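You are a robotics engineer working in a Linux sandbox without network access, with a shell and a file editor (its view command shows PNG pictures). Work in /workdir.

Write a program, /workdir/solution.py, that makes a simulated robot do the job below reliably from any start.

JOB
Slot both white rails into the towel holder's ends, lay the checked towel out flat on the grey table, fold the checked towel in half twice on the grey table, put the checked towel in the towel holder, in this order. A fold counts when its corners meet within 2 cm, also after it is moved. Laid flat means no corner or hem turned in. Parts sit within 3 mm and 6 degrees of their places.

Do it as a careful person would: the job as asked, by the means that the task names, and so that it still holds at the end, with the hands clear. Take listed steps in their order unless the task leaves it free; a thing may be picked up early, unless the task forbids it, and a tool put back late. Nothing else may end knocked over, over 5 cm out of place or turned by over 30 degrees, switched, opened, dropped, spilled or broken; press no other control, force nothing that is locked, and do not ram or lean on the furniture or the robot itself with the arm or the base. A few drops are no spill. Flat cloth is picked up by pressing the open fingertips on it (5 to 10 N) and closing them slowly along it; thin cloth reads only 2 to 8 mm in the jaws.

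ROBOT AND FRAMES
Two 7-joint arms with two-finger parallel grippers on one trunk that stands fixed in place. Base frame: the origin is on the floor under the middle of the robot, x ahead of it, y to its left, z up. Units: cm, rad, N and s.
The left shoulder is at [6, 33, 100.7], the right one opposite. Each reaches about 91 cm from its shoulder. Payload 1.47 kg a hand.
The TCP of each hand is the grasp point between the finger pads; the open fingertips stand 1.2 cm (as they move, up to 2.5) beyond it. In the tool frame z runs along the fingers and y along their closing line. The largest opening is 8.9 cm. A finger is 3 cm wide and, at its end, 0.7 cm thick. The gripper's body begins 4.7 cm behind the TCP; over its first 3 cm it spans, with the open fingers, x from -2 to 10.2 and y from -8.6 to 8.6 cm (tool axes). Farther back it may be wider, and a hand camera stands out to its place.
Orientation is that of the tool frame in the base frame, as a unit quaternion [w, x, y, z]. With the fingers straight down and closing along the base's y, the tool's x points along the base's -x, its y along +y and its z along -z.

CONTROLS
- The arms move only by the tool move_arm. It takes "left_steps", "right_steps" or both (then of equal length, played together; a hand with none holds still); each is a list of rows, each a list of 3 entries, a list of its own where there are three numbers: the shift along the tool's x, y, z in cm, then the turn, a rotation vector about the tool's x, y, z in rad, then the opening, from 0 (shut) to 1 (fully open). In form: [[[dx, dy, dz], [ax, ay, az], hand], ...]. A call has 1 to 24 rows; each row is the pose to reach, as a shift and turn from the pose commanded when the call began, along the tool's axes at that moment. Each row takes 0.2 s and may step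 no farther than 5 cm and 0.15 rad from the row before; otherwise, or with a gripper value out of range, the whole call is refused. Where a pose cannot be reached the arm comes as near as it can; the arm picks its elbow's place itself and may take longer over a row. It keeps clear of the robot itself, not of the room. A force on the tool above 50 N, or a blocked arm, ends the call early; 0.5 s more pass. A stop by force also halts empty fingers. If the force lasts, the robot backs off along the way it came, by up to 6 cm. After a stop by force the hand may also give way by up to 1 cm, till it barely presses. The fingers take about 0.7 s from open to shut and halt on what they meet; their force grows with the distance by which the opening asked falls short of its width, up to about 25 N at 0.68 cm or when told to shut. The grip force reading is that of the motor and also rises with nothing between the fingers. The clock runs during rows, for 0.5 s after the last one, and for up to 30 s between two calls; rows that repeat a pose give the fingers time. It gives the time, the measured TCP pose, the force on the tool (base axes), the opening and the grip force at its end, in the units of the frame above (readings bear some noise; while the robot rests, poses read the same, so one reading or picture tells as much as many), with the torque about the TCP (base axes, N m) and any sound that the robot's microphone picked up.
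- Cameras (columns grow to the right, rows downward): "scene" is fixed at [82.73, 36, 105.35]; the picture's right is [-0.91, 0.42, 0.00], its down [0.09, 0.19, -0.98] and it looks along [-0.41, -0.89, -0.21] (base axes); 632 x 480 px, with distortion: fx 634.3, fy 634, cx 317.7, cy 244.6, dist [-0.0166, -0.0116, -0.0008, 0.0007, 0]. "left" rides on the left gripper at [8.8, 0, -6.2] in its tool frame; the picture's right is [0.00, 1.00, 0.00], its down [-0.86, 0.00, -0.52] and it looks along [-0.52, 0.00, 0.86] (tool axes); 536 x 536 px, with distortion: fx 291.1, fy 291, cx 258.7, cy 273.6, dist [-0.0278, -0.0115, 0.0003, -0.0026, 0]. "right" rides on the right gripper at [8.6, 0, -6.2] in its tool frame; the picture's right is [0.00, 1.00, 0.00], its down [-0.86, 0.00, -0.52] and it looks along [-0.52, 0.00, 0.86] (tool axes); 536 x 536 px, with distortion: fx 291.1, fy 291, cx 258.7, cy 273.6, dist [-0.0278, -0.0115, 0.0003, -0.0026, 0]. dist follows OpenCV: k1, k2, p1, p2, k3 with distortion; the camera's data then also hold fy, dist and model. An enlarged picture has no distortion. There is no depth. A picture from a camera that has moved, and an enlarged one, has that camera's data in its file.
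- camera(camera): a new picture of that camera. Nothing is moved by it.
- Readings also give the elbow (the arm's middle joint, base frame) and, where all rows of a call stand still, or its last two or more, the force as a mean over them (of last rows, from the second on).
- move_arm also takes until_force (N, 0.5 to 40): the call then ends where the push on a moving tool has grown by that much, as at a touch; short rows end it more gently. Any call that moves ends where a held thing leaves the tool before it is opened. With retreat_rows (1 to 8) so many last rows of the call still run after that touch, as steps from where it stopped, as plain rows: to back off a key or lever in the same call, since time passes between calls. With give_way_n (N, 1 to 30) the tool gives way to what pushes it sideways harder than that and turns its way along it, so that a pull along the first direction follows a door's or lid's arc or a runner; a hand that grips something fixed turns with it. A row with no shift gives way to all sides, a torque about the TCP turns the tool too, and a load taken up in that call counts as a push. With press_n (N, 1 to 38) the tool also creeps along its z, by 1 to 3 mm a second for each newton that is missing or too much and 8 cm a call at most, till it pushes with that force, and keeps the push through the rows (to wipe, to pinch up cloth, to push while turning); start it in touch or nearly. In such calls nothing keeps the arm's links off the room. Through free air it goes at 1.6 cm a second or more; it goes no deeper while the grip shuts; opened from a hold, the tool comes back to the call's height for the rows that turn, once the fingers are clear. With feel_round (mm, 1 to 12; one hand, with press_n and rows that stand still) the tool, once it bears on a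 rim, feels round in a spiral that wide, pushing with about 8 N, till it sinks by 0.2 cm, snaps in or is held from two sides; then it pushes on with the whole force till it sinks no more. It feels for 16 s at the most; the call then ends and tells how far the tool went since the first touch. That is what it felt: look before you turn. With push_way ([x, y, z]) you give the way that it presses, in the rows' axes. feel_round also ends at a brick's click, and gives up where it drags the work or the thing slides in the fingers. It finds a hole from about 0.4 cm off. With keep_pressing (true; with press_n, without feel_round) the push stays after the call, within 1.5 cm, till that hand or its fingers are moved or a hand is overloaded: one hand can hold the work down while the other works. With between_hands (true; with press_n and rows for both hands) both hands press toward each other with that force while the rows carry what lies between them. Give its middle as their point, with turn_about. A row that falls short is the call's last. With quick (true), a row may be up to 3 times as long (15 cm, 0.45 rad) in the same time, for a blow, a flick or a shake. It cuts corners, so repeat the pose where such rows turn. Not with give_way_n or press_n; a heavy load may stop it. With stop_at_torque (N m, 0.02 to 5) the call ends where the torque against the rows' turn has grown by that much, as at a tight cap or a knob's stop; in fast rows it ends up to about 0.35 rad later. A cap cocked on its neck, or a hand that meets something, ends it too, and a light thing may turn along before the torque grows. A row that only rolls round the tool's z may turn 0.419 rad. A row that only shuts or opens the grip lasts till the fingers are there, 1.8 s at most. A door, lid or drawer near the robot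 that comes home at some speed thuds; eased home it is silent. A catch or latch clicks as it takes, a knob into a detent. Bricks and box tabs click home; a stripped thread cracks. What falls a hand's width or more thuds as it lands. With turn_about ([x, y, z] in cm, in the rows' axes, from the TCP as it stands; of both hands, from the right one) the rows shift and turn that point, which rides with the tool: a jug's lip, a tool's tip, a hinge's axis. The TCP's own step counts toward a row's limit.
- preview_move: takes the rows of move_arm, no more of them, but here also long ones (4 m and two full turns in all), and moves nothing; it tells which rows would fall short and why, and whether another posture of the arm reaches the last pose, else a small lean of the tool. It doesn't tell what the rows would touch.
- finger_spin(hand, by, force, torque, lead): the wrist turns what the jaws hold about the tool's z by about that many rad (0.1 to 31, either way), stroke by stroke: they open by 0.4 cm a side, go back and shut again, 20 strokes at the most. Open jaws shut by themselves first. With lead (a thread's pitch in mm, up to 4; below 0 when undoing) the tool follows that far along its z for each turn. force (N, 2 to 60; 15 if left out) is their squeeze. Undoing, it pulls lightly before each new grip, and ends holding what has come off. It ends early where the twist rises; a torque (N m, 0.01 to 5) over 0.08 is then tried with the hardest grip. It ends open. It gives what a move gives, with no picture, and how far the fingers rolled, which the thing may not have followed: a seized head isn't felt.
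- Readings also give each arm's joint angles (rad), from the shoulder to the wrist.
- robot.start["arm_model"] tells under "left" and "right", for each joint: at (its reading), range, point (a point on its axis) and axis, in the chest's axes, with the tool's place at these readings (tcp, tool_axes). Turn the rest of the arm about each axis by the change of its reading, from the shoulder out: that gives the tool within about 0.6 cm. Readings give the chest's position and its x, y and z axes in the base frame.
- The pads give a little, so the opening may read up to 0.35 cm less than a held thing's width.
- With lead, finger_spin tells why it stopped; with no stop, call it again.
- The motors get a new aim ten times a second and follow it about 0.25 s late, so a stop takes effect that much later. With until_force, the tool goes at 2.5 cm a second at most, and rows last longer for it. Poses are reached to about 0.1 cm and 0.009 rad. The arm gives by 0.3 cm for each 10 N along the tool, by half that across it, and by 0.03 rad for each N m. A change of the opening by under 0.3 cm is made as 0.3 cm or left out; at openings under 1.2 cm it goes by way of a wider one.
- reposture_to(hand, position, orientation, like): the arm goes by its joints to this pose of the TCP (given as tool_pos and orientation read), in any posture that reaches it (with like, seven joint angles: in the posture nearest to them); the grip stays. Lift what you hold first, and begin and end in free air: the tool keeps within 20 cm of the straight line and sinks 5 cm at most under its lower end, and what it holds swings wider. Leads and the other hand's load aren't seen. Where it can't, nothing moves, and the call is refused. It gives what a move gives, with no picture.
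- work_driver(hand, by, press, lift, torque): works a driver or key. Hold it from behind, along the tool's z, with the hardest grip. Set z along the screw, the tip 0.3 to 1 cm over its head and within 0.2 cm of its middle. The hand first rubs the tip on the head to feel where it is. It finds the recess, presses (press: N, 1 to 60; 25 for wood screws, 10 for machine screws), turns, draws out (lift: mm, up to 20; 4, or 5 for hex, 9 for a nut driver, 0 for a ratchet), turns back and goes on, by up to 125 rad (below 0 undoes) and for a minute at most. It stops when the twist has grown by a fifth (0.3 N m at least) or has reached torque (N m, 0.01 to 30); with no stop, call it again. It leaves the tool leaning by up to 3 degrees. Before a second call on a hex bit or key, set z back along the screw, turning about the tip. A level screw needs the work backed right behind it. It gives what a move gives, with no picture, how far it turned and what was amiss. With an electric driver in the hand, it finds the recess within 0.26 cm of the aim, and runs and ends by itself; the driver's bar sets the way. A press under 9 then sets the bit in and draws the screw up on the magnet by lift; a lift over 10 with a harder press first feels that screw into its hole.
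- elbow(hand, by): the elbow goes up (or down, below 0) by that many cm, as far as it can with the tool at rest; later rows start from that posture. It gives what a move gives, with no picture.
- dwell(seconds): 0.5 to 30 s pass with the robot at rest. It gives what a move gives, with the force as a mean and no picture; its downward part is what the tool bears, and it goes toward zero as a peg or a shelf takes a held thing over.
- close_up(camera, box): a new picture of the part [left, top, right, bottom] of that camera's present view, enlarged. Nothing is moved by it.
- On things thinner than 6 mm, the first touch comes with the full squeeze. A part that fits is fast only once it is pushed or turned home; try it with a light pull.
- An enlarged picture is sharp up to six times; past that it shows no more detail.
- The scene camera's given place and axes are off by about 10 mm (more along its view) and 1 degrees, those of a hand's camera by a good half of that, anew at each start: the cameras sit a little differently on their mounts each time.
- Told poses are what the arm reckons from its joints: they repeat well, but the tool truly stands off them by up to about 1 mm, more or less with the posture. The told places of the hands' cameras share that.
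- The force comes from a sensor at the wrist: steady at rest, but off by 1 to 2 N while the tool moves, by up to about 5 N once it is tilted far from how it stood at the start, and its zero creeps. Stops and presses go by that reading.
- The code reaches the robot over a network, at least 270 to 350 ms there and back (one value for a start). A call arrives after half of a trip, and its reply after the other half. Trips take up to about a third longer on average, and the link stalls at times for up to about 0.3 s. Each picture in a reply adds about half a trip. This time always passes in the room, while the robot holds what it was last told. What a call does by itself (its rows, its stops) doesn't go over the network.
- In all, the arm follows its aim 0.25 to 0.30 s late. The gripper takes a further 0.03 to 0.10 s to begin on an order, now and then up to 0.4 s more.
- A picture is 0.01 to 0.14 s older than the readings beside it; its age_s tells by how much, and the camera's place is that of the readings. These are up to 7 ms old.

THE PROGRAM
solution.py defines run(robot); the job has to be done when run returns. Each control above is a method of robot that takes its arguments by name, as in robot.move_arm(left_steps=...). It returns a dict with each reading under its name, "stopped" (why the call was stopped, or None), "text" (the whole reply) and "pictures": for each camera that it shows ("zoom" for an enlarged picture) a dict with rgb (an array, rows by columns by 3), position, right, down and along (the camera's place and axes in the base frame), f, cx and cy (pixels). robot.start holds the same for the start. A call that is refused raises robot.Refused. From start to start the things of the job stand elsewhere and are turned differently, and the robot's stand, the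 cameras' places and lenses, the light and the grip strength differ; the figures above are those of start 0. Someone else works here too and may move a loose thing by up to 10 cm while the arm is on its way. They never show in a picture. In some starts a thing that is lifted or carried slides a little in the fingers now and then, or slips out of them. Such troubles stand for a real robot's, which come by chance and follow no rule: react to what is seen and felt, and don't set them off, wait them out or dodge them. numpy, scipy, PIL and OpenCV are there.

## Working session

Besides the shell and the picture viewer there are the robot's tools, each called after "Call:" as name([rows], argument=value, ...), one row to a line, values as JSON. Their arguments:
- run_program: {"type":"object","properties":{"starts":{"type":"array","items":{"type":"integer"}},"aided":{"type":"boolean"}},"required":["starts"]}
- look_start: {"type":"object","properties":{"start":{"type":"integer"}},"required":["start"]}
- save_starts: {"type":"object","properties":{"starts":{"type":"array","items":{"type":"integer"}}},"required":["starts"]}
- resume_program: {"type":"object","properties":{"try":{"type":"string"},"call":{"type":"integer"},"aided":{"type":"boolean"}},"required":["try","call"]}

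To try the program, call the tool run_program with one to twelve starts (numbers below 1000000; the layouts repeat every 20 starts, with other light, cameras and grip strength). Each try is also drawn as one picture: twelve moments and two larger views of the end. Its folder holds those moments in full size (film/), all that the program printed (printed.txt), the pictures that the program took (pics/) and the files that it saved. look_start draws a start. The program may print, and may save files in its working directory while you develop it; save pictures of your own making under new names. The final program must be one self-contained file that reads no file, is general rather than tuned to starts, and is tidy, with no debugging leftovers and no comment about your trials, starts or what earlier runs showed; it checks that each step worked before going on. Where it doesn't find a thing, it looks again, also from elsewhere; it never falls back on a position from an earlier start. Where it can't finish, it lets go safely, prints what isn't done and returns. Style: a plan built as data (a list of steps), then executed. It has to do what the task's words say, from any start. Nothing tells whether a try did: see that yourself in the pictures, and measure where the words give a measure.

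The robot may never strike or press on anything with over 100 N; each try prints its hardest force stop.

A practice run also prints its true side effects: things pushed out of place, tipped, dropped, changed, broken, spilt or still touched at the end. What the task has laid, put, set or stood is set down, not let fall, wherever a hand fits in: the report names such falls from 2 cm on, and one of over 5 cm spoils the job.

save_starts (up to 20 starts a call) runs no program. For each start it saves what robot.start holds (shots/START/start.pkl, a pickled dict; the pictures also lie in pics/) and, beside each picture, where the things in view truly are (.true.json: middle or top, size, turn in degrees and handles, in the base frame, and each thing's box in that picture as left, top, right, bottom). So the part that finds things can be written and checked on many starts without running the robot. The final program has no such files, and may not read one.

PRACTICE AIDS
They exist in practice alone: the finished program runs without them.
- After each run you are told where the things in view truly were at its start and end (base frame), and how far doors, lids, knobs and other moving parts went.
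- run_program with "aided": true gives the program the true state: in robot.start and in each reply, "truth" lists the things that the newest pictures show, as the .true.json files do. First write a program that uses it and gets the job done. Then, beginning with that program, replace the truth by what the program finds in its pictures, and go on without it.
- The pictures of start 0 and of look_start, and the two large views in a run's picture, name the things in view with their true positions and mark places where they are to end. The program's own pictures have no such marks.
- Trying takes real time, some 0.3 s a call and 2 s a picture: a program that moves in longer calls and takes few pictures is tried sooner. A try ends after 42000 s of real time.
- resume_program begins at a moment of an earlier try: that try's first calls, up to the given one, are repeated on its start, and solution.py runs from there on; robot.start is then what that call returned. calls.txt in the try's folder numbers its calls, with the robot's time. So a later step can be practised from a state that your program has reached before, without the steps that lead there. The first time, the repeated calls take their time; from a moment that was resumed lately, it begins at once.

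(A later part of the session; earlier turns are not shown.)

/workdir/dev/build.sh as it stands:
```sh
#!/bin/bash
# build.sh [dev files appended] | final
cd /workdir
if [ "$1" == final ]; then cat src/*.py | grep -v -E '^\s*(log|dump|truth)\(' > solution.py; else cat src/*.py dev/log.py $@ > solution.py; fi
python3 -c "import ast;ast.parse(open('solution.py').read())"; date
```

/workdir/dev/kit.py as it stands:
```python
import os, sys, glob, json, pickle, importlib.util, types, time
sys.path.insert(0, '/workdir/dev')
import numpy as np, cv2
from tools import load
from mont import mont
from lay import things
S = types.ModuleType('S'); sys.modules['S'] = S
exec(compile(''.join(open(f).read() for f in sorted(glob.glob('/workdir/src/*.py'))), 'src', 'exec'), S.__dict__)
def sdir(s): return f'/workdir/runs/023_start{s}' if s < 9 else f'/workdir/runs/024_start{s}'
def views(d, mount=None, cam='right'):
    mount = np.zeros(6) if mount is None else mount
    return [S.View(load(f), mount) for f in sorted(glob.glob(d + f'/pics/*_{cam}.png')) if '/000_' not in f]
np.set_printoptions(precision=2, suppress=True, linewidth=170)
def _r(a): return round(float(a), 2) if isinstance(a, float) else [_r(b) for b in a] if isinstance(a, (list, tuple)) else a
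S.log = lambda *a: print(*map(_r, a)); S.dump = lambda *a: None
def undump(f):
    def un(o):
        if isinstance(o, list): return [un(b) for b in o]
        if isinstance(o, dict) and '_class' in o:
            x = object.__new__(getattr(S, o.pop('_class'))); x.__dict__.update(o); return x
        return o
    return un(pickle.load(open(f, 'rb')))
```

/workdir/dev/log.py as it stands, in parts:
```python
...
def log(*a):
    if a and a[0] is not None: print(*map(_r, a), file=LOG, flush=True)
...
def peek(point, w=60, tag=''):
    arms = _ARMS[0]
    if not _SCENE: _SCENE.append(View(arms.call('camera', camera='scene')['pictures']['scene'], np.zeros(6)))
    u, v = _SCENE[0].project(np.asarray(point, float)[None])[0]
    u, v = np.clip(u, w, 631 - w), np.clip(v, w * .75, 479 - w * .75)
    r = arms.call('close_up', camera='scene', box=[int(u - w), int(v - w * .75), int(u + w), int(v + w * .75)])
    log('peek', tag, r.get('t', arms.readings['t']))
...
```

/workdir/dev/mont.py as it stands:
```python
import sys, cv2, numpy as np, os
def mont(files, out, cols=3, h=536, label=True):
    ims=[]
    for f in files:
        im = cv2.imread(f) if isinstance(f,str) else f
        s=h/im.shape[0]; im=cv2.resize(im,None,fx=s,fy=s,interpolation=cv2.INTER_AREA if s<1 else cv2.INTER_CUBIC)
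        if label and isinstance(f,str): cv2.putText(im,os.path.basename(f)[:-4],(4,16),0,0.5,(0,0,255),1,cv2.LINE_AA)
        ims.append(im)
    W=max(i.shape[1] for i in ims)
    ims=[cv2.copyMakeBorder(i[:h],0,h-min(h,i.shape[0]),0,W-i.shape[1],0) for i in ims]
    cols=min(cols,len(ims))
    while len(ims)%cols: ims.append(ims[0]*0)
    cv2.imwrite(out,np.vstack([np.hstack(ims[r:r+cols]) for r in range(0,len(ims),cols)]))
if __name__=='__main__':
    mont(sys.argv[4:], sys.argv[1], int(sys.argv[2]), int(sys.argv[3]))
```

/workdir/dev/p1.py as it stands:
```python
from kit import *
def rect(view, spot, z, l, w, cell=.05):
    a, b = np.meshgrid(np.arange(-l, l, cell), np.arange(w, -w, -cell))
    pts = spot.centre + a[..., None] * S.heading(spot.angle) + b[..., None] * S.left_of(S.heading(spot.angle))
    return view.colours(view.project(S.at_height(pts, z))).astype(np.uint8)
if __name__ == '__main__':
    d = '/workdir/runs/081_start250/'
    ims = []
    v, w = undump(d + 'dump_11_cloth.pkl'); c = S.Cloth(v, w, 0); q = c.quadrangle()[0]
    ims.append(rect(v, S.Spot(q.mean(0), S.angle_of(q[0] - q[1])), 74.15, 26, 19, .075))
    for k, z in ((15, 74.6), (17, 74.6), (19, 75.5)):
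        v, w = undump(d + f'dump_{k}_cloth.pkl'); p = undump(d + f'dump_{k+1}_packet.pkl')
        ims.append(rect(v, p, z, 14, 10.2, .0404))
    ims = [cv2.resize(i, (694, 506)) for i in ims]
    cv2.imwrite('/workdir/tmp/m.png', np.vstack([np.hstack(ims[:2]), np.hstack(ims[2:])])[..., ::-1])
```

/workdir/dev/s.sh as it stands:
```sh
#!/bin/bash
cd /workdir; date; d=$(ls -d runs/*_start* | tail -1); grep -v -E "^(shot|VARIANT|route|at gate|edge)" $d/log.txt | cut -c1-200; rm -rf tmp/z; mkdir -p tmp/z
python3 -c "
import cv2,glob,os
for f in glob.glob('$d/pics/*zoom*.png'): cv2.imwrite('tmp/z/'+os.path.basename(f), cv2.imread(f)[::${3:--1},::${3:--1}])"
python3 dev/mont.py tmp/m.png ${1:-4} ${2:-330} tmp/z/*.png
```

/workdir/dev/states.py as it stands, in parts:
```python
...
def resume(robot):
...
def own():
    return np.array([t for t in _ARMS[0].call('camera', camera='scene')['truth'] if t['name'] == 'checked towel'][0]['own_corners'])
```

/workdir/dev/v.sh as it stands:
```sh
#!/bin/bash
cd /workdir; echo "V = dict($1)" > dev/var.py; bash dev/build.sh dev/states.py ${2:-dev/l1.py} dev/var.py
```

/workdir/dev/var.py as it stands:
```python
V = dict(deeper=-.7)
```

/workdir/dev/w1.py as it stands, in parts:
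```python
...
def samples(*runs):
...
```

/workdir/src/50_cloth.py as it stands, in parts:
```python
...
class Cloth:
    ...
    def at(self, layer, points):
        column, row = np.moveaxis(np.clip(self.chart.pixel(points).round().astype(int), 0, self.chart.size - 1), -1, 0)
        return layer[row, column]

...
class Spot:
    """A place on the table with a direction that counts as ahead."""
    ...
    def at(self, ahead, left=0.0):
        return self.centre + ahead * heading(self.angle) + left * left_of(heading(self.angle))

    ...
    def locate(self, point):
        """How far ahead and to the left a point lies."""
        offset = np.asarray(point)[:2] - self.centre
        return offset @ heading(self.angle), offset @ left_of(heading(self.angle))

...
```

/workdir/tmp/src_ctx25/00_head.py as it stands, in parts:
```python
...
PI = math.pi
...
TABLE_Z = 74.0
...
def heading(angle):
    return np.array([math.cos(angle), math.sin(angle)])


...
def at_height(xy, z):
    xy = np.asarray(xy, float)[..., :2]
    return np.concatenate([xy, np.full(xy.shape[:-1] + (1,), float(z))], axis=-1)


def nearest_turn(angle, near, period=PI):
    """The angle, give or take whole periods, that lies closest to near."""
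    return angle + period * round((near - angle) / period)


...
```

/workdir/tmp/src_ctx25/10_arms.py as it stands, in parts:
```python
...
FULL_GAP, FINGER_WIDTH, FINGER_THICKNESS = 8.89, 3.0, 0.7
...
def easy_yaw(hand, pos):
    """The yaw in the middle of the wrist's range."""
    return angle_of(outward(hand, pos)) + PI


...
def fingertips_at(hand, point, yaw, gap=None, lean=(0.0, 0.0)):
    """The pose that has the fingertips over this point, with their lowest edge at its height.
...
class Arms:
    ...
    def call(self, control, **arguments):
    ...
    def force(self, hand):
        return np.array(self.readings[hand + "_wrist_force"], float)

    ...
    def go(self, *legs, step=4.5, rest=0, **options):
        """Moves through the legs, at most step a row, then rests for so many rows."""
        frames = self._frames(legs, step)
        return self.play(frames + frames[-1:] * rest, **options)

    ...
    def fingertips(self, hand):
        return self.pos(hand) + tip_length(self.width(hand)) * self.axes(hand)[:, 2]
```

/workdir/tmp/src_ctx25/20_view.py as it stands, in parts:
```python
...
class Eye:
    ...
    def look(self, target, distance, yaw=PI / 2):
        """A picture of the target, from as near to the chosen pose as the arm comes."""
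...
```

View /workdir/tmp/m.png

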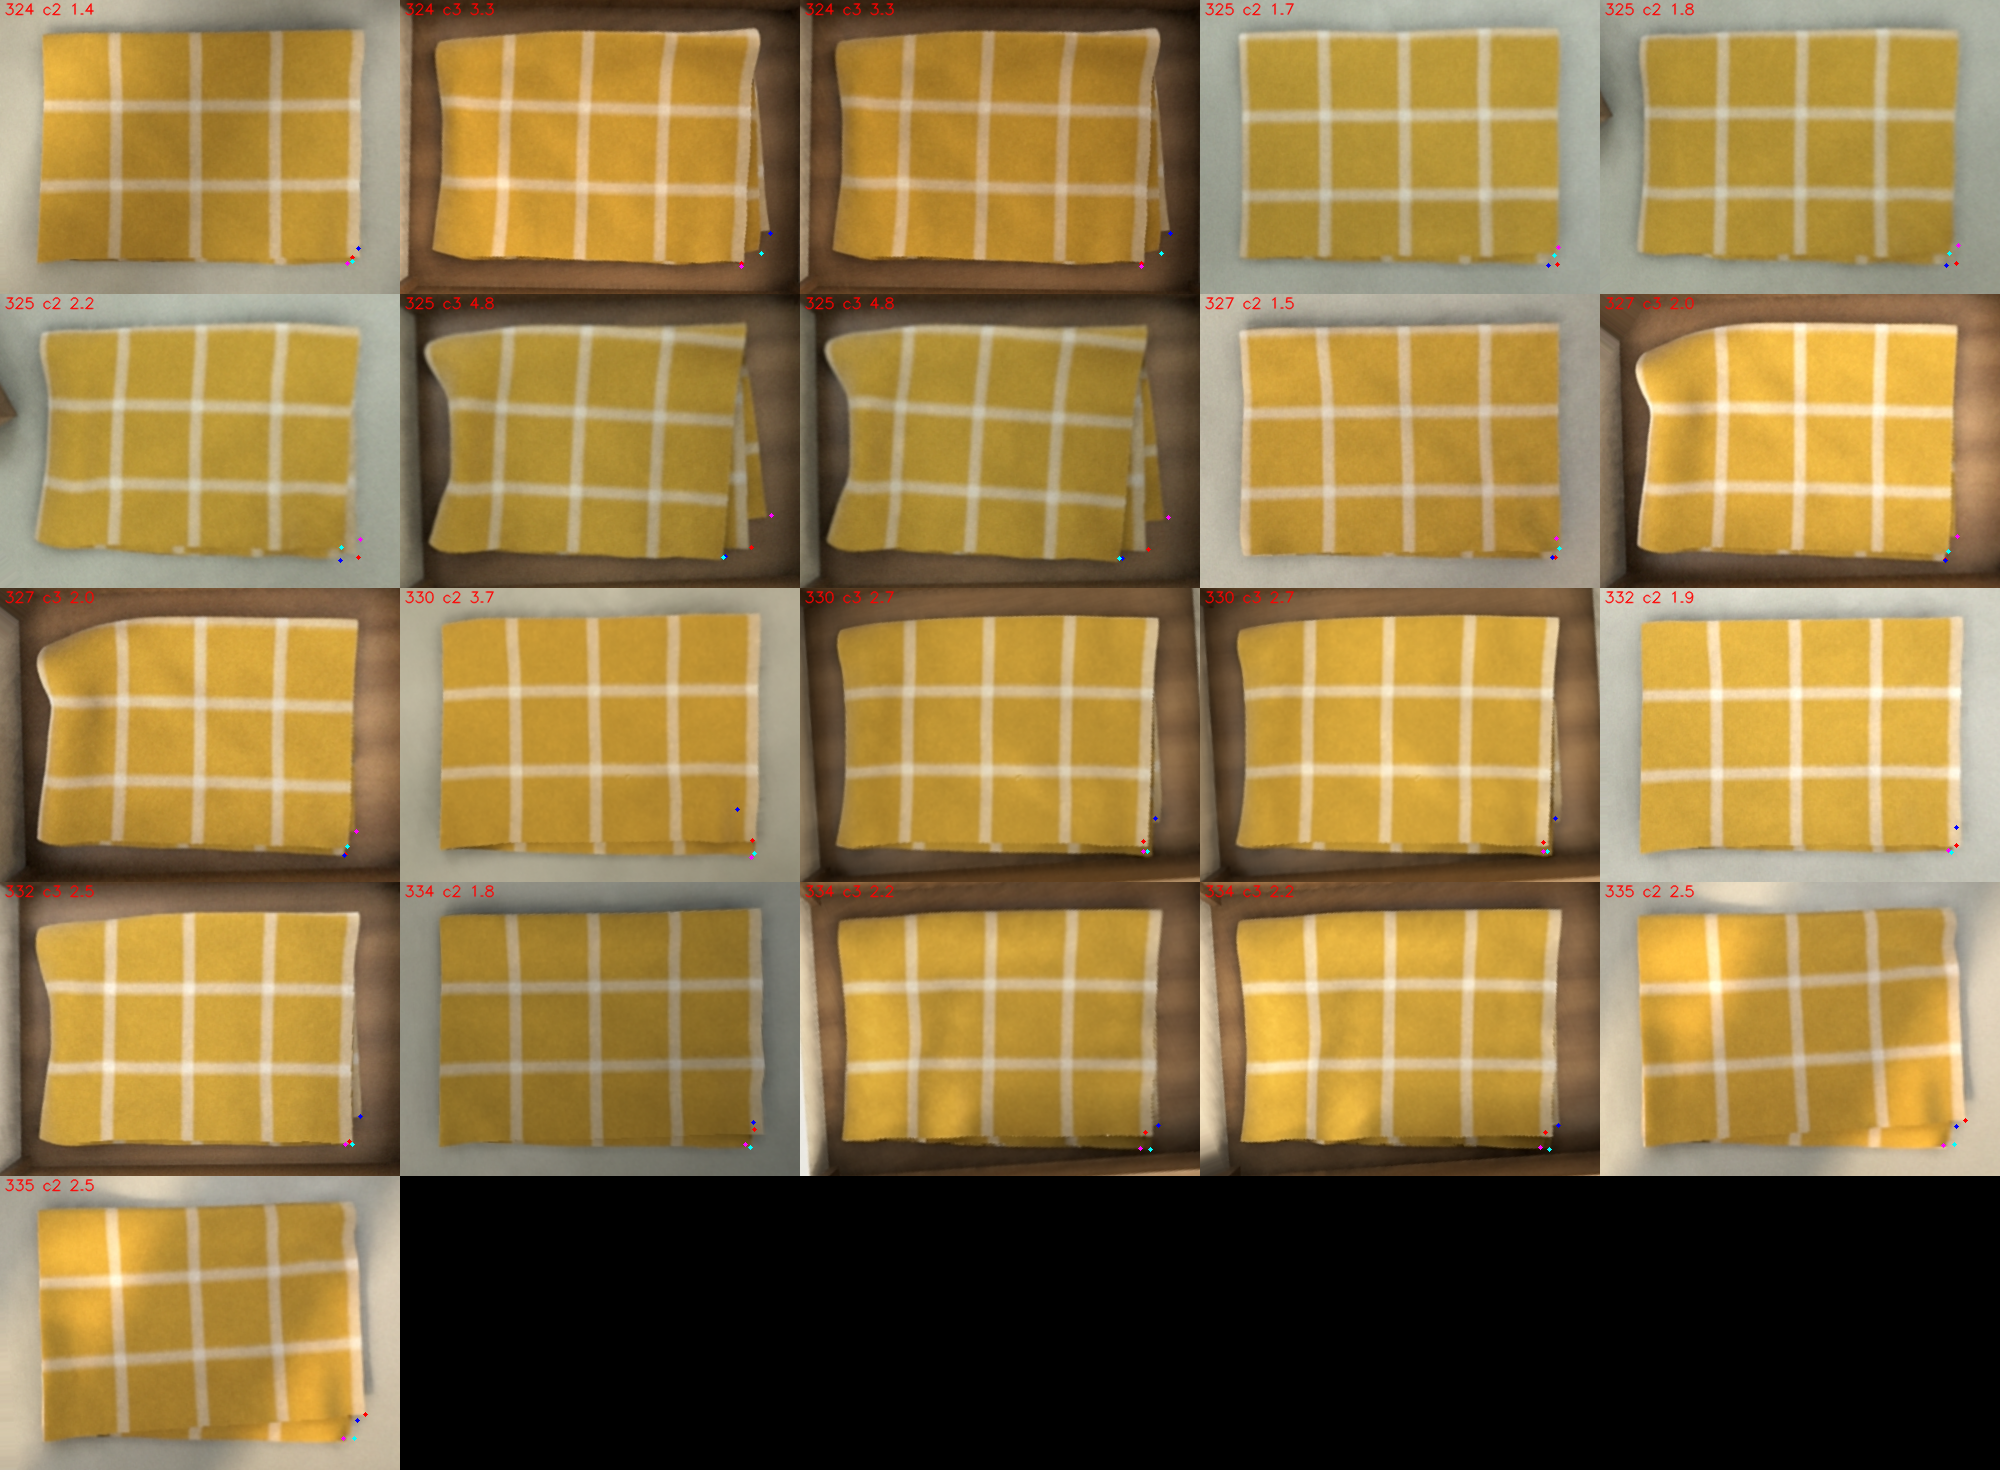

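```bash
cd /workdir; grep STEP runs/102_start324/log.txt | tail -12; grep STEP runs/102_start335/log.txt | tail -7;  grep STEP runs/102_start334/log.txt | tail -10; tail -5 runs/102_start324/calls.txt | cut -c1-150; head -c 60 dev/states.py; echo; cat src/20_view.py | sed -n 85,146p
```

```text
STEP pinch its middle 451.1
STEP fold it in half 470.6
STEP see that the first fold meets 495.2
STEP pinch its new middle 501.5
STEP fold it in half again 535.3
STEP look at the holder again 571.3
STEP see that the second fold meets 575.2
STEP slide the folded towel up to the holder 580.8
STEP gather its closed edge 603.9
STEP draw it into the holder 620.1
STEP see that it lies folded in the holder 637.2
STEP see that it lies folded in the holder 645.6
STEP fold it in half 395.9
STEP see that the first fold meets 424.9
STEP pinch its new middle 431.4
STEP fold it in half again 461.4
STEP look at the holder again 496.5
STEP see that the second fold meets 499.6
STEP see that the second fold meets 514.6
STEP see that the first fold meets 423.9
STEP pinch its new middle 430.8
STEP fold it in half again 487.5
STEP look at the holder again 522.5
STEP see that the second fold meets 526.0
STEP slide the folded towel up to the holder 531.5
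STEP gather its closed edge 550.0
STEP draw it into the holder 565.6
STEP see that it lies folded in the holder 582.0
STEP see that it lies folded in the holder 592.1
239 645.6 s move_arm
240 649.0 s move_arm
241 649.4 s camera
242 650.7 s move_arm
243 654.2 s move_arm
STATES = {619.5: ('094_start319', 'eNrsvQ9sZNmV3ve0IzHrQQo7W

    def look(self, target, distance, yaw=PI / 2):
        """A picture of the target, from as near to the chosen pose as the arm comes."""
        leg = {"right": self.aim_at(at_height(target, TABLE_Z), distance, yaw)}
        try:
            self.arms.go(leg, rest=1)
        except OutOfReach:
            self.arms.park(["right"])
            with contextlib.suppress(OutOfReach):
                self.arms.go(leg, rest=1)
        return self.snap()


class Chart:
    """A square grid over the table, for pictures redrawn as if from straight above. Rows run along x."""

    def __init__(self, centre, half, cell):
        self.cell = cell
        self.origin = np.asarray(centre, float)[:2] - half
        self.size = int(2 * half / cell) + 1
        self.points = self.origin + cell * np.moveaxis(np.indices((self.size, self.size)), 0, -1)

    def draw(self, view, z=TABLE_Z):
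        return view.tones(at_height(self.points, z))

    def place(self, pixels):
        """Table coordinates of OpenCV points."""
        return self.origin + self.cell * np.asarray(pixels, float)[..., ::-1]

    def pixel(self, points):
        return ((np.asarray(points, float)[..., :2] - self.origin) / self.cell)[..., ::-1]

    def disc(self, radius):
        size = 2 * max(1, round(radius / self.cell)) + 1
        return cv2.getStructuringElement(cv2.MORPH_ELLIPSE, (size, size))

    def tidy(self, mask, close, clean):
        """The mask with gaps up to one radius closed and specks up to the other removed."""
        mask = cv2.morphologyEx(mask.astype(np.uint8), cv2.MORPH_CLOSE, self.disc(close))
        return cv2.morphologyEx(mask, cv2.MORPH_OPEN, self.disc(clean)) > 0

    def grown(self, mask, radius):
        return cv2.dilate(mask.astype(np.uint8), self.disc(radius)) > 0

    def patches(self, mask, least_area):
        """The connected parts of a mask, largest first."""
        labels, count = ndimage.label(mask)
        areas = np.bincount(labels.ravel(), minlength=count + 1)[1:] * self.cell**2
        return [labels == k + 1 for k in np.argsort(-areas) if areas[k] >= least_area]

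    def box_round(self, mask):
        """Centre, direction of the long side, length and width of the least rectangle round a mask."""
        corners = cv2.boxPoints(cv2.minAreaRect(self.points[mask].astype(np.float32))).astype(float)
        short, long = sorted([corners[1] - corners[0], corners[2] - corners[1]], key=np.linalg.norm)
        return corners.mean(0), angle_of(long), np.linalg.norm(long), np.linalg.norm(short)

    def fill(self, polygon):
        mask = np.zeros((self.size, self.size), np.uint8)
        cv2.fillPoly(mask, [np.int32(np.round(self.pixel(polygon) * 16))], 1, shift=4)
        return mask > 0
```

```bash
cd /workdir; cat > dev/l6.py <<'E'
def run(robot):
    n, plan, arms, eye, work, sp, fo, so = resume(robot)
    log('VARIANT', V); globals().update(V.get('g', {}))
    P = fo.packet; Z = V.get('z', TABLE_Z)
    def show(tag):
        C = own(); L = np.array([[*P.locate(c), c[2] - Z] for c in C])
        log('%-8s' % tag, '  '.join('%5.1f %5.1f %3.1f' % tuple(l) for l in L), ' spread %.1f' % max(math.dist(a, b) for a, b in itertools.combinations(C, 2)), np.round(P.locate(arms.fingertips('right')), 1), round(arms.fingertips('right')[2] - Z, 2), arms.force('right'))
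        return L
    L = show('start')
    for kind, depth, *more in V['pushes']:
        o = dict(dict(tilt=0.0, gap=0.0, turn=PI / 2, off=1.2), **(more[0] if more else {}))
        a, b = L[:, 0].max(), L[:, 1].min()
        spot = Spot(P.at(L[:, 0].mean() - o['off'], b), P.angle + PI / 2) if kind == 'side' else Spot(P.at(a, L[:, 1].mean() + o['off']), P.angle + PI)
        yaw = nearest_turn(spot.angle + o['turn'], easy_yaw('right', spot.centre))
        back = (FINGER_THICKNESS if not o['gap'] else -o['gap'] / 2) if o['turn'] else FINGER_WIDTH / 2
        def pose(d, h): return {'right': fingertips_at('right', at_height(spot.at(d - back), Z + h), yaw, o['gap'], o['tilt'] * heading(spot.angle))}
        arms.go(pose(-0.9, 9), rest=1)
        arms.go(pose(-0.9, 0.3), step=1.2, until_force=8)
        arms.go(*[pose(-0.9, 0)] * 3, pose(depth, 0), step=0.3, press_n=4)
        show(kind + ' in'); peek(at_height(spot.centre, Z + 1), 60)
        arms.go(pose(-0.5, 0.2), pose(-0.9, 9), step=1.5)
        L = show(kind + ' out')
    eye.look(P.at(6), 22); arms.call('close_up', camera='right', box=[60, 0, 460, 400])
E
bash dev/v.sh "pushes=[('side',1.0),('side',1.5)]" dev/l6.py
```

```text
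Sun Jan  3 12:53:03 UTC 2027
```

Call:
resume_program(try="094_start319", call=225, aided=true)

```text
start 319: the program ran to its end; ended at 652 s after 21 calls; force stops 0; side effects: none; picture: runs/103_start319/film.png
truly, at the start (base frame, cm): towel holder middle [47.1, -39.7, 76.5], turned -130.0 degrees; white rail middle [49.4, -36.9, 76.9], turned -40.0 degrees; white rail middle [44.8, -42.5, 76.9], turned -40.0 degrees; checked towel middle [51.0, -5.2, 76.3], its own corners [[41.2, -6.8, 74.1], [47.9, -14.6, 74.9], [64.2, 3.3, 74.1], [45.2, -8.6, 78.7]], 18% lying open; grey table top [63.5, -18.0, 74.0], turned 90.0 degrees; towel holder top [47.1, -39.7, 74.8], turned -130.0 degrees; laundry tub middle [58.5, 35.0, 78.2], turned -79.0 degrees
truly, at the end (base frame, cm): towel holder middle [46.8, -40.1, 76.5], turned -130.0 degrees; white rail middle [34.8, -30.2, 76.9], turned 50.0 degrees; white rail middle [58.8, -50.0, 76.9], turned 51.0 degrees; checked towel middle [34.5, -4.8, 74.3], its own corners [[40.1, 7.7, 74.6], [39.5, 7.6, 74.1], [40.6, 8.0, 74.2], [40.8, 7.0, 74.4]], 27% lying open; grey table top [63.5, -18.0, 74.0], turned 90.0 degrees; towel holder top [46.8, -40.1, 74.8], turned -130.0 degrees; laundry tub middle [58.5, 35.0, 78.2], turned -79.0 degrees
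```

```bash
cd /workdir; bash dev/s.sh 3 450 1
```

```text
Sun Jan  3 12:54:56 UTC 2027
start     11.9  -8.0 0.6   11.9  -7.3 0.1   12.1  -8.5 0.1   11.1  -8.7 0.4  spread 1.6 [ 6.2 -0.8] 20.38 [ 0.  -0.2 -0.1]
side in   11.9  -7.4 0.5   12.1  -7.0 0.1   12.1  -7.9 0.2   11.1  -8.0 0.5  spread 1.4 [10.6 -8.6] -0.09 [3.2 0.5 5.2]
peek  626.9
side out  12.0  -7.8 0.6   12.0  -7.2 0.1   12.2  -8.3 0.2   11.2  -8.4 0.4  spread 1.5 [ 10.5 -10.1] 8.71 [-0.1 -0.3 -0.3]
side in   12.0  -6.7 0.8   12.1  -6.3 0.2   12.3  -7.0 0.2   11.1  -7.1 0.5  spread 1.3 [10.6 -7.7] -0.05 [2.5 0.3 3.8]
peek  640.0
side out  12.2  -7.0 0.6   12.1  -6.4 0.1   12.4  -7.5 0.2   11.4  -7.6 0.4  spread 1.5 [ 10.6 -10. ] 8.79 [ 0.1 -0.3  0.1]
```

View /workdir/tmp/m.png

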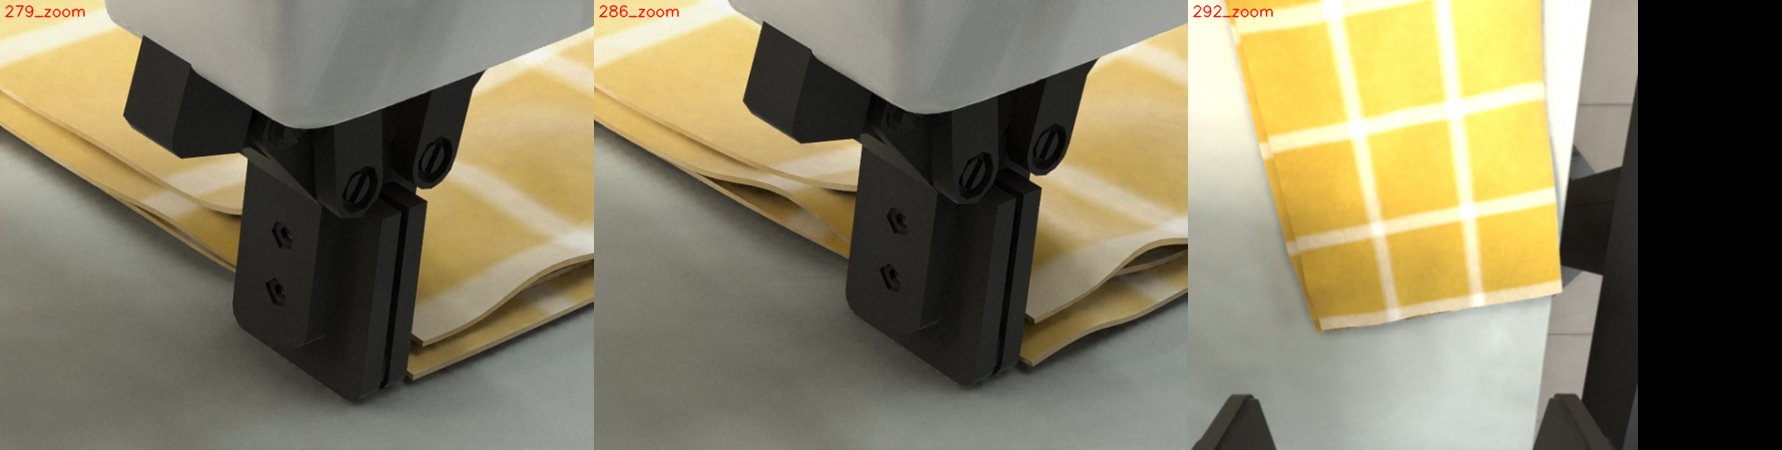

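```bash
cd /workdir; cat > dev/w6.py <<'E'
"""register of the four corners in the frame of the packet, through fold 2 and tow"""
from kit import *
from w1 import samples
import math
R=[]
for s in samples(*sys.argv[1:]):
    p,C=s['packet'],s['C']; L=np.array([[*p.locate(c),c[2]-74] for c in C]); R.append((s['run'],s['kind'],L,s['spread']))
last={}
for run,kind,L,sp in R:
    if kind=='c1': last.pop(run,None); continue
    if kind=='sl': continue
    if run not in last:
        b=max(range(4),key=lambda k:L[k,1]-L[3-k,1]+L[k^1,1]-L[k^2,1]-2*(L[k,2]-L[k^1,2])); last[run]=[[b^1,b^2,3-b,b],None]
    o,k0=last[run]
    if kind==k0 or sp>7: continue
    last[run][1]=kind
    T=L[o]; print(run[:3],run[-3:],kind,'%.1f'%sp,'lag top %4.1f bot %4.1f  inner %4.1f'%(T[0,1]-T[1,1],T[3,1]-T[2,1],T[2,1]-T[1,1]),'| long',*('%4.1f'%x for x in T[:,0]-T[1,0]),'| z',*('%3.1f'%x for x in T[:,2]-T[:,2].min()))
E
cd dev; python3 w6.py 078 081 082 091 094 102; for s in 324 325 332; do grep -A14 "STEP gather" ../runs/102_start$s/log.txt | tail -15 | grep -E "TRUTH|scoop " | cut -c1-150; grep -A9 "STEP draw" ../runs/102_start$s/log.txt | grep TRUTH | cut -c1-180;  grep "^route" ../runs/102_start$s/log.txt | tail -1; done
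```

```text
078 228 c2 1.1 lag top  0.4 bot  0.7  inner  0.2 | long  0.7  0.0  0.6  0.6 | z 0.5 0.1 0.1 0.0
078 228 c3 1.1 lag top  0.7 bot  0.9  inner -0.1 | long  0.8  0.0  0.2  0.6 | z 0.4 0.2 0.0 0.0
078 235 c2 1.3 lag top  0.9 bot  0.7  inner  0.2 | long  0.5  0.0  0.4  0.8 | z 1.3 0.5 0.4 0.0
078 235 c3 1.5 lag top  0.8 bot  0.6  inner -0.0 | long  0.4  0.0  0.1  0.7 | z 1.4 0.7 0.6 0.0
081 243 c2 1.4 lag top  0.5 bot  0.9  inner  0.3 | long  0.7  0.0  0.6  0.6 | z 0.5 0.4 0.2 0.0
081 247 c2 1.4 lag top  0.8 bot  1.1  inner -0.1 | long  0.4  0.0  0.5  0.9 | z 1.0 0.2 0.0 0.0
081 250 c2 1.7 lag top  0.4 bot  1.5  inner  0.0 | long -0.0  0.0  0.4  0.7 | z 0.6 0.3 0.0 0.0
081 250 c3 2.3 lag top  0.4 bot  1.9  inner  0.0 | long  0.0  0.0  0.2  1.3 | z 0.6 0.3 0.0 0.2
082 260 c2 2.8 lag top  1.0 bot  2.6  inner -0.1 | long  1.3  0.0  0.4  1.4 | z 0.8 0.2 0.0 0.0
082 266 c2 2.7 lag top -0.2 bot  2.6  inner -2.4 | long  0.4  0.0 -0.8 -0.1 | z 0.5 0.3 0.1 0.0
082 267 c2 2.8 lag top  0.4 bot  2.3  inner  0.1 | long  0.4  0.0  0.4  1.5 | z 1.0 0.4 0.0 0.2
082 267 c3 3.0 lag top  0.5 bot  2.4  inner  0.1 | long  0.1  0.0  0.5  1.7 | z 1.0 0.4 0.0 0.3
082 272 c2 3.0 lag top -0.1 bot  2.8  inner -0.3 | long  0.1  0.0  0.1  1.1 | z 1.0 0.8 0.1 0.0
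082 272 c3 2.9 lag top  0.1 bot  2.2  inner  0.0 | long  0.4  0.0  0.0  1.7 | z 1.0 0.8 0.0 0.0
082 273 c2 1.6 lag top  0.9 bot  1.2  inner  0.1 | long  0.5  0.0  0.3  0.9 | z 0.7 0.5 0.5 0.0
091 300 c2 1.5 lag top  0.6 bot  0.9  inner  0.2 | long  0.8  0.0  0.9  0.9 | z 1.0 0.3 0.2 0.0
091 300 c3 1.6 lag top  0.6 bot  0.5  inner -0.0 | long  0.1  0.0  0.7  0.9 | z 1.3 0.4 0.0 0.0
091 301 c2 1.1 lag top  0.4 bot  0.6  inner  0.2 | long  0.5  0.0  0.7  0.7 | z 0.7 0.3 0.2 0.0
091 302 c2 4.5 lag top -0.3 bot  4.0  inner -3.4 | long  0.2  0.0 -1.3  0.7 | z 1.0 0.0 0.0 0.0
091 303 c2 1.4 lag top  0.7 bot  0.8  inner  0.4 | long  0.6  0.0  0.7  0.7 | z 0.5 0.3 0.1 0.0
091 303 c3 1.4 lag top  0.6 bot  0.9  inner  0.2 | long -0.0  0.0  0.2  0.8 | z 0.5 0.2 0.1 0.0
091 306 c2 0.9 lag top  0.4 bot  0.5  inner  0.2 | long  0.5  0.0  0.6  0.5 | z 0.6 0.3 0.2 0.0
091 306 c3 1.4 lag top  0.5 bot  0.9  inner  0.1 | long  0.0  0.0  0.2  1.0 | z 0.7 0.3 0.1 0.0
091 307 c2 1.1 lag top  0.9 bot  0.6  inner  0.4 | long  0.1  0.0 -0.2  0.1 | z 0.7 0.4 0.2 0.0
091 308 c2 2.1 lag top  1.3 bot  0.6  inner  0.6 | long  0.1  0.0  0.5  1.0 | z 1.9 0.9 0.9 0.0
091 311 c2 1.5 lag top  0.7 bot  0.7  inner  0.5 | long  0.7  0.0  0.6  0.4 | z 1.1 0.0 0.0 0.0
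091 311 c3 1.7 lag top  1.0 bot  0.9  inner  0.1 | long  0.6  0.0 -0.0  0.5 | z 1.3 0.1 0.0 0.0
094 312 c2 1.6 lag top  1.0 bot  1.0  inner  0.2 | long  0.9  0.0  1.1  0.9 | z 1.1 0.3 0.1 0.0
094 312 c2 3.0 lag top  0.9 bot  2.4  inner  0.1 | long  0.3  0.0  0.3 -1.4 | z 0.7 1.0 0.0 0.0
094 312 c3 1.4 lag top  1.1 bot  0.8  inner -0.1 | long  0.3  0.0  0.1  0.2 | z 0.8 1.2 0.1 0.0
094 313 c2 3.3 lag top  2.3 bot  2.7  inner  0.4 | long  1.7  0.0  0.8  1.4 | z 0.9 0.1 0.0 0.0
094 313 c3 3.1 lag top  1.9 bot  2.5  inner  0.1 | long  1.1  0.0  0.6  1.6 | z 0.9 0.1 0.0 0.0
094 314 c2 1.5 lag top  0.8 bot  1.3  inner  0.1 | long  0.6  0.0  0.6  0.6 | z 0.6 0.3 0.0 0.0
094 314 c3 1.5 lag top  0.8 bot  1.3  inner -0.3 | long  0.2  0.0  0.1  0.8 | z 0.5 0.3 0.1 0.0
094 315 c2 1.4 lag top  0.8 bot  0.9  inner  0.3 | long  0.5  0.0  0.6  0.5 | z 0.6 0.4 0.1 0.0
094 315 c3 3.7 lag top  0.6 bot  1.2  inner  1.5 | long  0.2  0.0  2.2  2.5 | z 0.1 0.0 0.4 0.5
094 316 c2 1.1 lag top  0.7 bot  0.9  inner  0.0 | long  0.4  0.0  0.9  0.6 | z 0.9 0.4 0.2 0.0
094 316 c3 1.4 lag top  0.9 bot  1.0  inner  0.1 | long  0.3  0.0  0.5  1.0 | z 0.7 0.1 0.1 0.0
094 317 c2 1.3 lag top  0.7 bot  0.7  inner  0.4 | long  0.6  0.0  0.7  0.6 | z 0.8 0.2 0.2 0.0
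094 317 c3 1.4 lag top  1.0 bot  0.7  inner  0.3 | long  0.5  0.0  0.1  0.5 | z 1.0 0.1 0.0 0.0
094 318 c2 4.6 lag top -1.5 bot  1.0  inner -2.4 | long  3.4  0.0  3.5  3.5 | z 3.0 0.3 0.2 0.0
094 318 c3 5.3 lag top -1.7 bot  1.4  inner -2.5 | long  3.5  0.0  3.3  5.2 | z 2.7 0.3 0.0 0.2
094 319 c2 1.5 lag top  0.6 bot  1.2  inner  0.1 | long  0.6  0.0  0.9  0.7 | z 0.5 0.3 0.0 0.0
094 319 c3 4.4 lag top -0.4 bot  1.8  inner  0.0 | long -2.5  0.0  0.6  1.1 | z 1.0 0.3 0.2 0.0
094 320 c2 2.8 lag top  1.1 bot  2.7  inner -1.1 | long  1.0  0.0 -0.2  0.9 | z 0.9 1.0 0.0 0.0
094 320 c3 2.8 lag top  1.6 bot  2.4  inner -0.7 | long  0.9  0.0 -0.3  0.9 | z 1.0 1.0 0.0 0.0
094 321 c2 1.6 lag top  0.6 bot  0.6  inner  0.6 | long  0.5  0.0  0.2  0.5 | z 1.0 0.9 0.8 0.0
094 322 c2 6.0 lag top -2.2 bot  3.0  inner -4.2 | long  4.7  0.0  4.3  5.1 | z 0.4 0.3 0.0 0.0
094 322 c3 5.9 lag top -2.8 bot  3.0  inner -3.8 | long  3.3  0.0  4.0  5.8 | z 0.2 0.3 0.0 0.0
094 323 c2 1.4 lag top  0.6 bot  0.9  inner  0.4 | long  0.4  0.0  0.5  0.5 | z 0.4 0.2 0.1 0.0
094 323 c3 2.8 lag top  0.3 bot  1.5  inner  0.3 | long -0.2  0.0  0.2  2.1 | z 0.4 0.0 0.0 0.1
102 324 c2 1.4 lag top  0.4 bot  0.9  inner  0.1 | long  0.4  0.0  0.4  0.8 | z 0.8 0.5 0.1 0.0
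102 324 c3 3.3 lag top  0.2 bot  1.5  inner  0.9 | long  0.0  0.0  1.5  2.2 | z 0.7 0.2 0.0 0.1
102 325 c2 1.7 lag top  0.8 bot  1.3  inner  0.1 | long  0.5  0.0  0.7  0.8 | z 0.7 0.2 0.2 0.0
102 325 c3 4.8 lag top -0.0 bot  2.4  inner  0.7 | long -0.2  0.0  1.9  3.4 | z 0.6 0.0 0.2 0.2
102 327 c2 1.5 lag top  0.7 bot  1.4  inner  0.0 | long  0.5  0.0  0.2  0.3 | z 0.5 0.4 0.2 0.0
102 327 c3 2.0 lag top  0.7 bot  1.7  inner  0.1 | long  0.2  0.0  0.1  0.9 | z 0.5 0.3 0.1 0.0
102 330 c2 3.7 lag top  1.3 bot  3.3  inner  0.3 | long  0.1  0.0  0.2 -1.0 | z 0.6 0.3 0.1 0.0
102 330 c3 2.7 lag top  0.7 bot  2.5  inner -0.0 | long  0.0  0.0  0.3  0.9 | z 0.3 0.0 0.0 0.1
102 332 c2 1.9 lag top  0.4 bot  1.8  inner -0.1 | long  0.6  0.0  0.2  0.6 | z 0.7 0.4 0.0 0.1
102 332 c3 2.5 lag top  0.2 bot  2.1  inner  0.0 | long  0.3  0.0  0.5  1.1 | z 0.7 0.3 0.0 0.3
102 334 c2 1.8 lag top  1.2 bot  1.8  inner -0.2 | long  0.7  0.0  0.4  0.6 | z 1.3 0.5 0.0 0.0
102 334 c3 2.2 lag top  1.1 bot  1.8  inner -0.1 | long  0.4  0.0  0.7  1.3 | z 1.3 0.5 0.0 0.2
102 335 c2 2.5 lag top  1.8 bot  1.3  inner  0.1 | long  1.6  0.0  0.8  1.0 | z 0.7 1.3 0.0 0.0
scoop [ 70.31 -36.82  74.4 ] 0.68
shot scoop right 620.1 [ 70.16 -37.11  76.6 ] 0.68
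   TRUTH [[-0.3, -0.1, 0.9], [0.1, 0.8, 0.1], [0.3, -0.1, 0.2], [-0.1, -0.6, 0.6]] [ 82.9 -38.4] 0.17 88.0 pairs [0.6 0.9 1.3 0.8 0.9 1.5]
   TRUTH [[-0.2, -1.0, 0.3], [0.3, 1.9, 0.1], [0.3, 0.2, 0.1], [-0.3, -1.2, 0.2]] [ 66.93 -49.32] 0.18 90.0 pairs [0.2 1.7 2.9 1.5 1.3 3.2]
   TRUTH [[-1.0, -0.4, 1.5], [1.6, 1.2, 1.0], [0.5, -0.0, 0.9], [-1.1, -0.6, 1.1]] [ 52.   -57.25] 0.24 78.7 pairs [0.5 1.6 3.1 1.7 1.7 3.2]
   TRUTH [[-0.3, -0.1, 0.9], [0.1, 0.8, 0.1], [0.3, -0.1, 0.2], [-0.1, -0.6, 0.6]] [ 82.9 -38.4] 0.17 88.0 pairs [0.6 0.9 1.3 0.8 0.9 1.5]
   TRUTH [[-0.2, -1.0, 0.3], [0.3, 1.9, 0.1], [0.3, 0.2, 0.1], [-0.3, -1.2, 0.2]] [ 66.93 -49.32] 0.18 90.0 pairs [0.2 1.7 2.9 1.5 1.3 3.2]
   TRUTH [[-1.0, -0.4, 1.5], [1.6, 1.2, 1.0], [0.5, -0.0, 0.9], [-1.1, -0.6, 1.1]] [ 52.   -57.25] 0.24 78.7 pairs [0.5 1.6 3.1 1.7 1.7 3.2]
route [ 43.26 -46.58] -15.83 0.95 [ 76.75 -32.04] 2.73
scoop [ 72.33 -27.4   74.47] 1.32
shot scoop right 1353.0 [ 72.22 -27.71  76.52] 1.32
   TRUTH [[0.7, 0.2, 0.3], [0.1, -0.9, 0.3], [-0.5, -0.4, 0.9], [-0.2, 1.2, 0.1]] [ 90.32 -17.35] 0.26 76.0 pairs [1.3 1.  1.3 1.8 1.5 2.1]
scoop [ 72.73 -26.78  74.42] 0.73
shot scoop right 1381.4 [ 72.67 -27.29  76.39] 0.67
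   TRUTH [[0.9, 0.4, 0.3], [-0.2, -1.1, 0.3], [-0.7, -0.5, 1.0], [0.0, 1.4, 0.1]] [ 83.6  -27.45] 0.15 88.5 pairs [1.4 1.  1.9 2.2 2.  2.5]
   TRUTH [[0.9, 0.4, 0.3], [-0.2, -1.1, 0.3], [-0.7, -0.5, 1.0], [0.0, 1.4, 0.1]] [ 83.6  -27.45] 0.15 88.5 pairs [1.4 1.  1.9 2.2 2.  2.5]
   TRUTH [[0.7, 0.1, 0.4], [-0.5, -1.5, 0.1], [-0.6, -1.4, 0.3], [0.3, 2.6, 0.1]] [ 71.78 -44.15] 0.16 90.5 pairs [2.5 0.2 2.  4.1 2.  4.2]
   TRUTH [[0.6, -0.4, 1.1], [-1.4, -0.7, 0.9], [-1.6, -0.7, 1.5], [2.4, 1.8, 1.1]] [ 56.75 -51.7 ] 0.23 79.2 pairs [2.8 0.7 2.  4.7 2.4 4.5]
route [ 48.27 -42.5 ] -6.5 1.05 [ 77.23 -21.05] 3.34
scoop [ 69.06 -10.59  74.64] 0.77
shot scoop right 610.7 [ 69.03 -11.04  76.21] 0.64
   TRUTH [[0.0, -0.0, 1.1], [-1.0, 0.9, 0.5], [0.5, -0.2, 0.5], [0.4, -0.5, 0.8]] [80.55 -6.05] 0.16 88.2 pairs [0.7 1.9 1.5 0.5 0.8 1.9]
   TRUTH [[0.2, -0.1, 0.3], [-0.8, 1.0, 0.1], [0.4, -0.3, 0.1], [0.2, -0.6, 0.3]] [ 72.3 -22.5] 0.17 90.0 pairs [0.5 1.8 1.5 0.4 0.3 1.9]
   TRUTH [[-0.2, -0.4, 2.0], [0.7, 1.5, 1.6], [0.0, -0.6, 1.3], [-0.5, -0.6, 1.6]] [ 58.7  -38.15] 0.23 78.6 pairs [0.6 2.2 2.1 0.6 0.8 2.5]
   TRUTH [[0.0, -0.0, 1.1], [-1.0, 0.9, 0.5], [0.5, -0.2, 0.5], [0.4, -0.5, 0.8]] [80.55 -6.05] 0.16 88.2 pairs [0.7 1.9 1.5 0.5 0.8 1.9]
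   TRUTH [[0.2, -0.1, 0.3], [-0.8, 1.0, 0.1], [0.4, -0.3, 0.1], [0.2, -0.6, 0.3]] [ 72.3 -22.5] 0.17 90.0 pairs [0.5 1.8 1.5 0.4 0.3 1.9]
   TRUTH [[-0.2, -0.4, 2.0], [0.7, 1.5, 1.6], [0.0, -0.6, 1.3], [-0.5, -0.6, 1.6]] [ 58.7  -38.15] 0.23 78.6 pairs [0.6 2.2 2.1 0.6 0.8 2.5]
route [ 48.53 -29.43] -0.84 1.2 [72.18 -3.55] 4.42
```

```bash
cd /workdir; cat dev/zs2.py; for s in 324 325 332 327 330 334; do ls runs/102_start$s/pics/*scene.png | tail -3 | tr '\n' ' '; echo; done; diff <(sed -n '/def fold_path/,/def locate/p' tmp/src_ctx25/70_folds.py) /dev/null | cut -c3-; grep -n "^[A-Z_, ]* = " tmp/src_ctx25/70_folds.py | cut -c1-140
```

```text
import cv2, numpy as np, sys, glob
def crop(f, w=85, h=65, k=3):
    im=cv2.imread(f); b,g,r=[im[...,j].astype(float) for j in range(3)]
    m=((g-b>38)&(r>g)&(r-g<50)&(g>0.68*r)).astype(np.uint8)
    m=cv2.morphologyEx(cv2.morphologyEx(m,cv2.MORPH_OPEN,np.ones((3,3),np.uint8)),cv2.MORPH_CLOSE,np.ones((9,9),np.uint8))
    n,l,s,c=cv2.connectedComponentsWithStats(m); x,y=c[1+np.argmax(s[1:,4])].astype(int) if n>1 else (316,240)
    x=np.clip(x,w,631-w); y=np.clip(y,h,479-h)
    o=cv2.resize(im[y-h:y+h,x-w:x+w],None,fx=k,fy=k,interpolation=cv2.INTER_CUBIC)
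    cv2.putText(o,f.split('/')[-3][-3:]+' '+f.split('/')[-1][:3],(4,16),0,.55,(0,0,255),1,cv2.LINE_AA); return o
out=[]; n=int(sys.argv[1])
for r in sys.argv[2:]:
    r,_,sel=r.partition(':')
    out+=[crop(f'/workdir/runs/{r}/pics/{k}_scene.png',110,70,2.4) for k in sel.split(',')]
while len(out)%n: out.append(out[0]*0)
cv2.imwrite('/workdir/tmp/m.png',np.vstack([np.hstack(out[k:k+n]) for k in range(0,len(out),n)]))
runs/102_start324/pics/269_scene.png runs/102_start324/pics/271_scene.png runs/102_start324/pics/273_scene.png 
runs/102_start325/pics/534_scene.png runs/102_start325/pics/536_scene.png runs/102_start325/pics/538_scene.png 
runs/102_start332/pics/268_scene.png runs/102_start332/pics/270_scene.png runs/102_start332/pics/273_scene.png 
runs/102_start327/pics/375_scene.png runs/102_start327/pics/377_scene.png runs/102_start327/pics/379_scene.png 
runs/102_start330/pics/439_scene.png runs/102_start330/pics/441_scene.png runs/102_start330/pics/443_scene.png 
runs/102_start334/pics/245_scene.png runs/102_start334/pics/247_scene.png runs/102_start334/pics/249_scene.png 
59d0
    def fold_path(self, fold, landing, lean):
        """The legs that carry the hanging towel to a landing, brush it down there, jerk it straight and leave it.

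        The jerk takes up the slack that friction would leave in the outer layers. Each stage of the last three
        is a way ahead of where the crease is to lie, a height and a lean.
        """
        crease, drop, low = self.crease, self.flap - 1.2, min(lean, LOW_LEAN)
        end = landing.moved(-drop / 2)
        start = end.moved(drop + BRUSH + 3)
        carry = [self.pair(Spot(crease.centre + share * (start.centre - crease.centre), crease.angle + share * (start.angle - crease.angle)),
                           self.half, drop + 4) for share in np.linspace(0, 1, 5)] + [self.pair(start, self.half, drop + 4, lean)]
        jerk = [(3.5, 2, low), (1.5, 1.2, low), (0.5, 1, low), (0, 0.8, low)]
        if fold.double:
            brush = [(drop + BRUSH + 2, drop + 1.2, lean)]
            jerk[:0] = [(drop + 2, drop - 5, lean), (9.5, 4, (lean + low) / 2), (7.5, 1.5, low), (7.5, 1.5, low),
                        (10, 2.3, low), (13, 3, low), (13, 3, low)]
        else:
            brush = [(drop + BRUSH + 2, drop - 0.2, lean), (drop + 2, drop - 3.5, lean), (9, 3.5, (lean + low) / 2),
                     (7.5, 1.5, low), (13, 3, low)]
        leave = [(-RETREAT * math.sin(low), 0.35 + RETREAT * math.cos(low), low), (4, 19, low)]
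        return carry, *([self.pair(end.moved(ahead), self.half, height, leant, gap) for ahead, height, leant in part]
                        for part, gap in ((brush, 0.0), (jerk, 0.0), (leave, 1.5)))

    def choose_landing(self, fold):
        """The best place for the folded towel that the arms can follow it to, and the lean that they manage there."""
        landings = list(self.spreader.table.spots(*fold.landing))
        for k, less in sorted(itertools.product(range(len(landings)), range(4)), key=lambda way: way[0] + 5 * way[1]):
            way = landings[k], fold.lean * (1 - 0.15 * less)
            if self.arms.can_go(*itertools.chain(*self.fold_path(fold, *way))):
                return way
        return landings[0], 0.3

    def fold(self, fold):
        """Lifts the pinched crease and lays the towel down."""
        landing, lean = self.choose_landing(fold)
        log("landing", landing.centre, math.degrees(landing.angle), lean)
        carry, brush, jerk, leave = self.fold_path(fold, landing, lean)
        self.move(carry[0], step=2.5)
        truth('scene')
        if fold.double and min(self.arms.width(hand) for hand in HANDS) < TWO_LAYERS[0]:
            raise Slipped("the lower layer has left the jaws")
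        self.move(*carry[1:], step=2, rest=3)
        self.move(*brush, step=2)
        log("hover", [self.arms.readings[hand + "_joint angles"] for hand in HANDS])
        truth('scene')
        self.arms.dash(jerk)
        log("laid", [self.arms.readings[hand + "_joint angles"] for hand in HANDS])
        truth('scene')
        self.spreader.where, self.packet = landing.centre, Spot(landing.centre, landing.angle + PI / 2)
        self.arms.holding.clear()
        self.arms.go({hand: self.arms.shifted(hand, 0, 1.5) for hand in HANDS})
        with contextlib.suppress(Trouble):
            self.arms.go(leave[0], step=1)
            self.arms.go(leave[1])
        log("left", [self.arms.readings[hand + "_joint angles"] for hand in HANDS])
        with contextlib.suppress(Trouble):
            self.arms.park()

    def locate(self, outline):
3:CREASE_GAP, RIDGE_GAPS, RIDGE_STANDS = 4.8, (5.1, 5.7, 6.5), 3.1
4:HEM_INSET, CLOSED_INSET = 1.8, 1.0
5:RIDGE_LIFT = 4.0
6:TWO_LAYERS = (0.325, 1.0)
7:BRUSH, LOW_LEAN, RETREAT = 11.0, 0.75, 2.8
24:FIRST_FOLD = Fold(False, PI / 2, 0.6, Needs(
30:SECOND_FOLD = Fold(True, 3 * PI / 2, 1.4, Needs(
37:HALF = Outline(TABLE_Z + 0.4, 36, TOWEL_WIDTH, TOWEL_LENGTH / 2)
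38:QUARTER = Outline(TABLE_Z + 0.8, 30, TOWEL_LENGTH / 2, TOWEL_WIDTH / 2)
39:STOWED = QUARTER._replace(ground=FLOOR_Z + 0.8)
40:CORNER_PLAY = 2.2
```

```bash
cd /workdir; python3 dev/zs2.py 3 102_start324:269,271,273 102_start325:534,536,538 102_start332:268,270,273 102_start330:439,441,443
```

```text
(no output)
```

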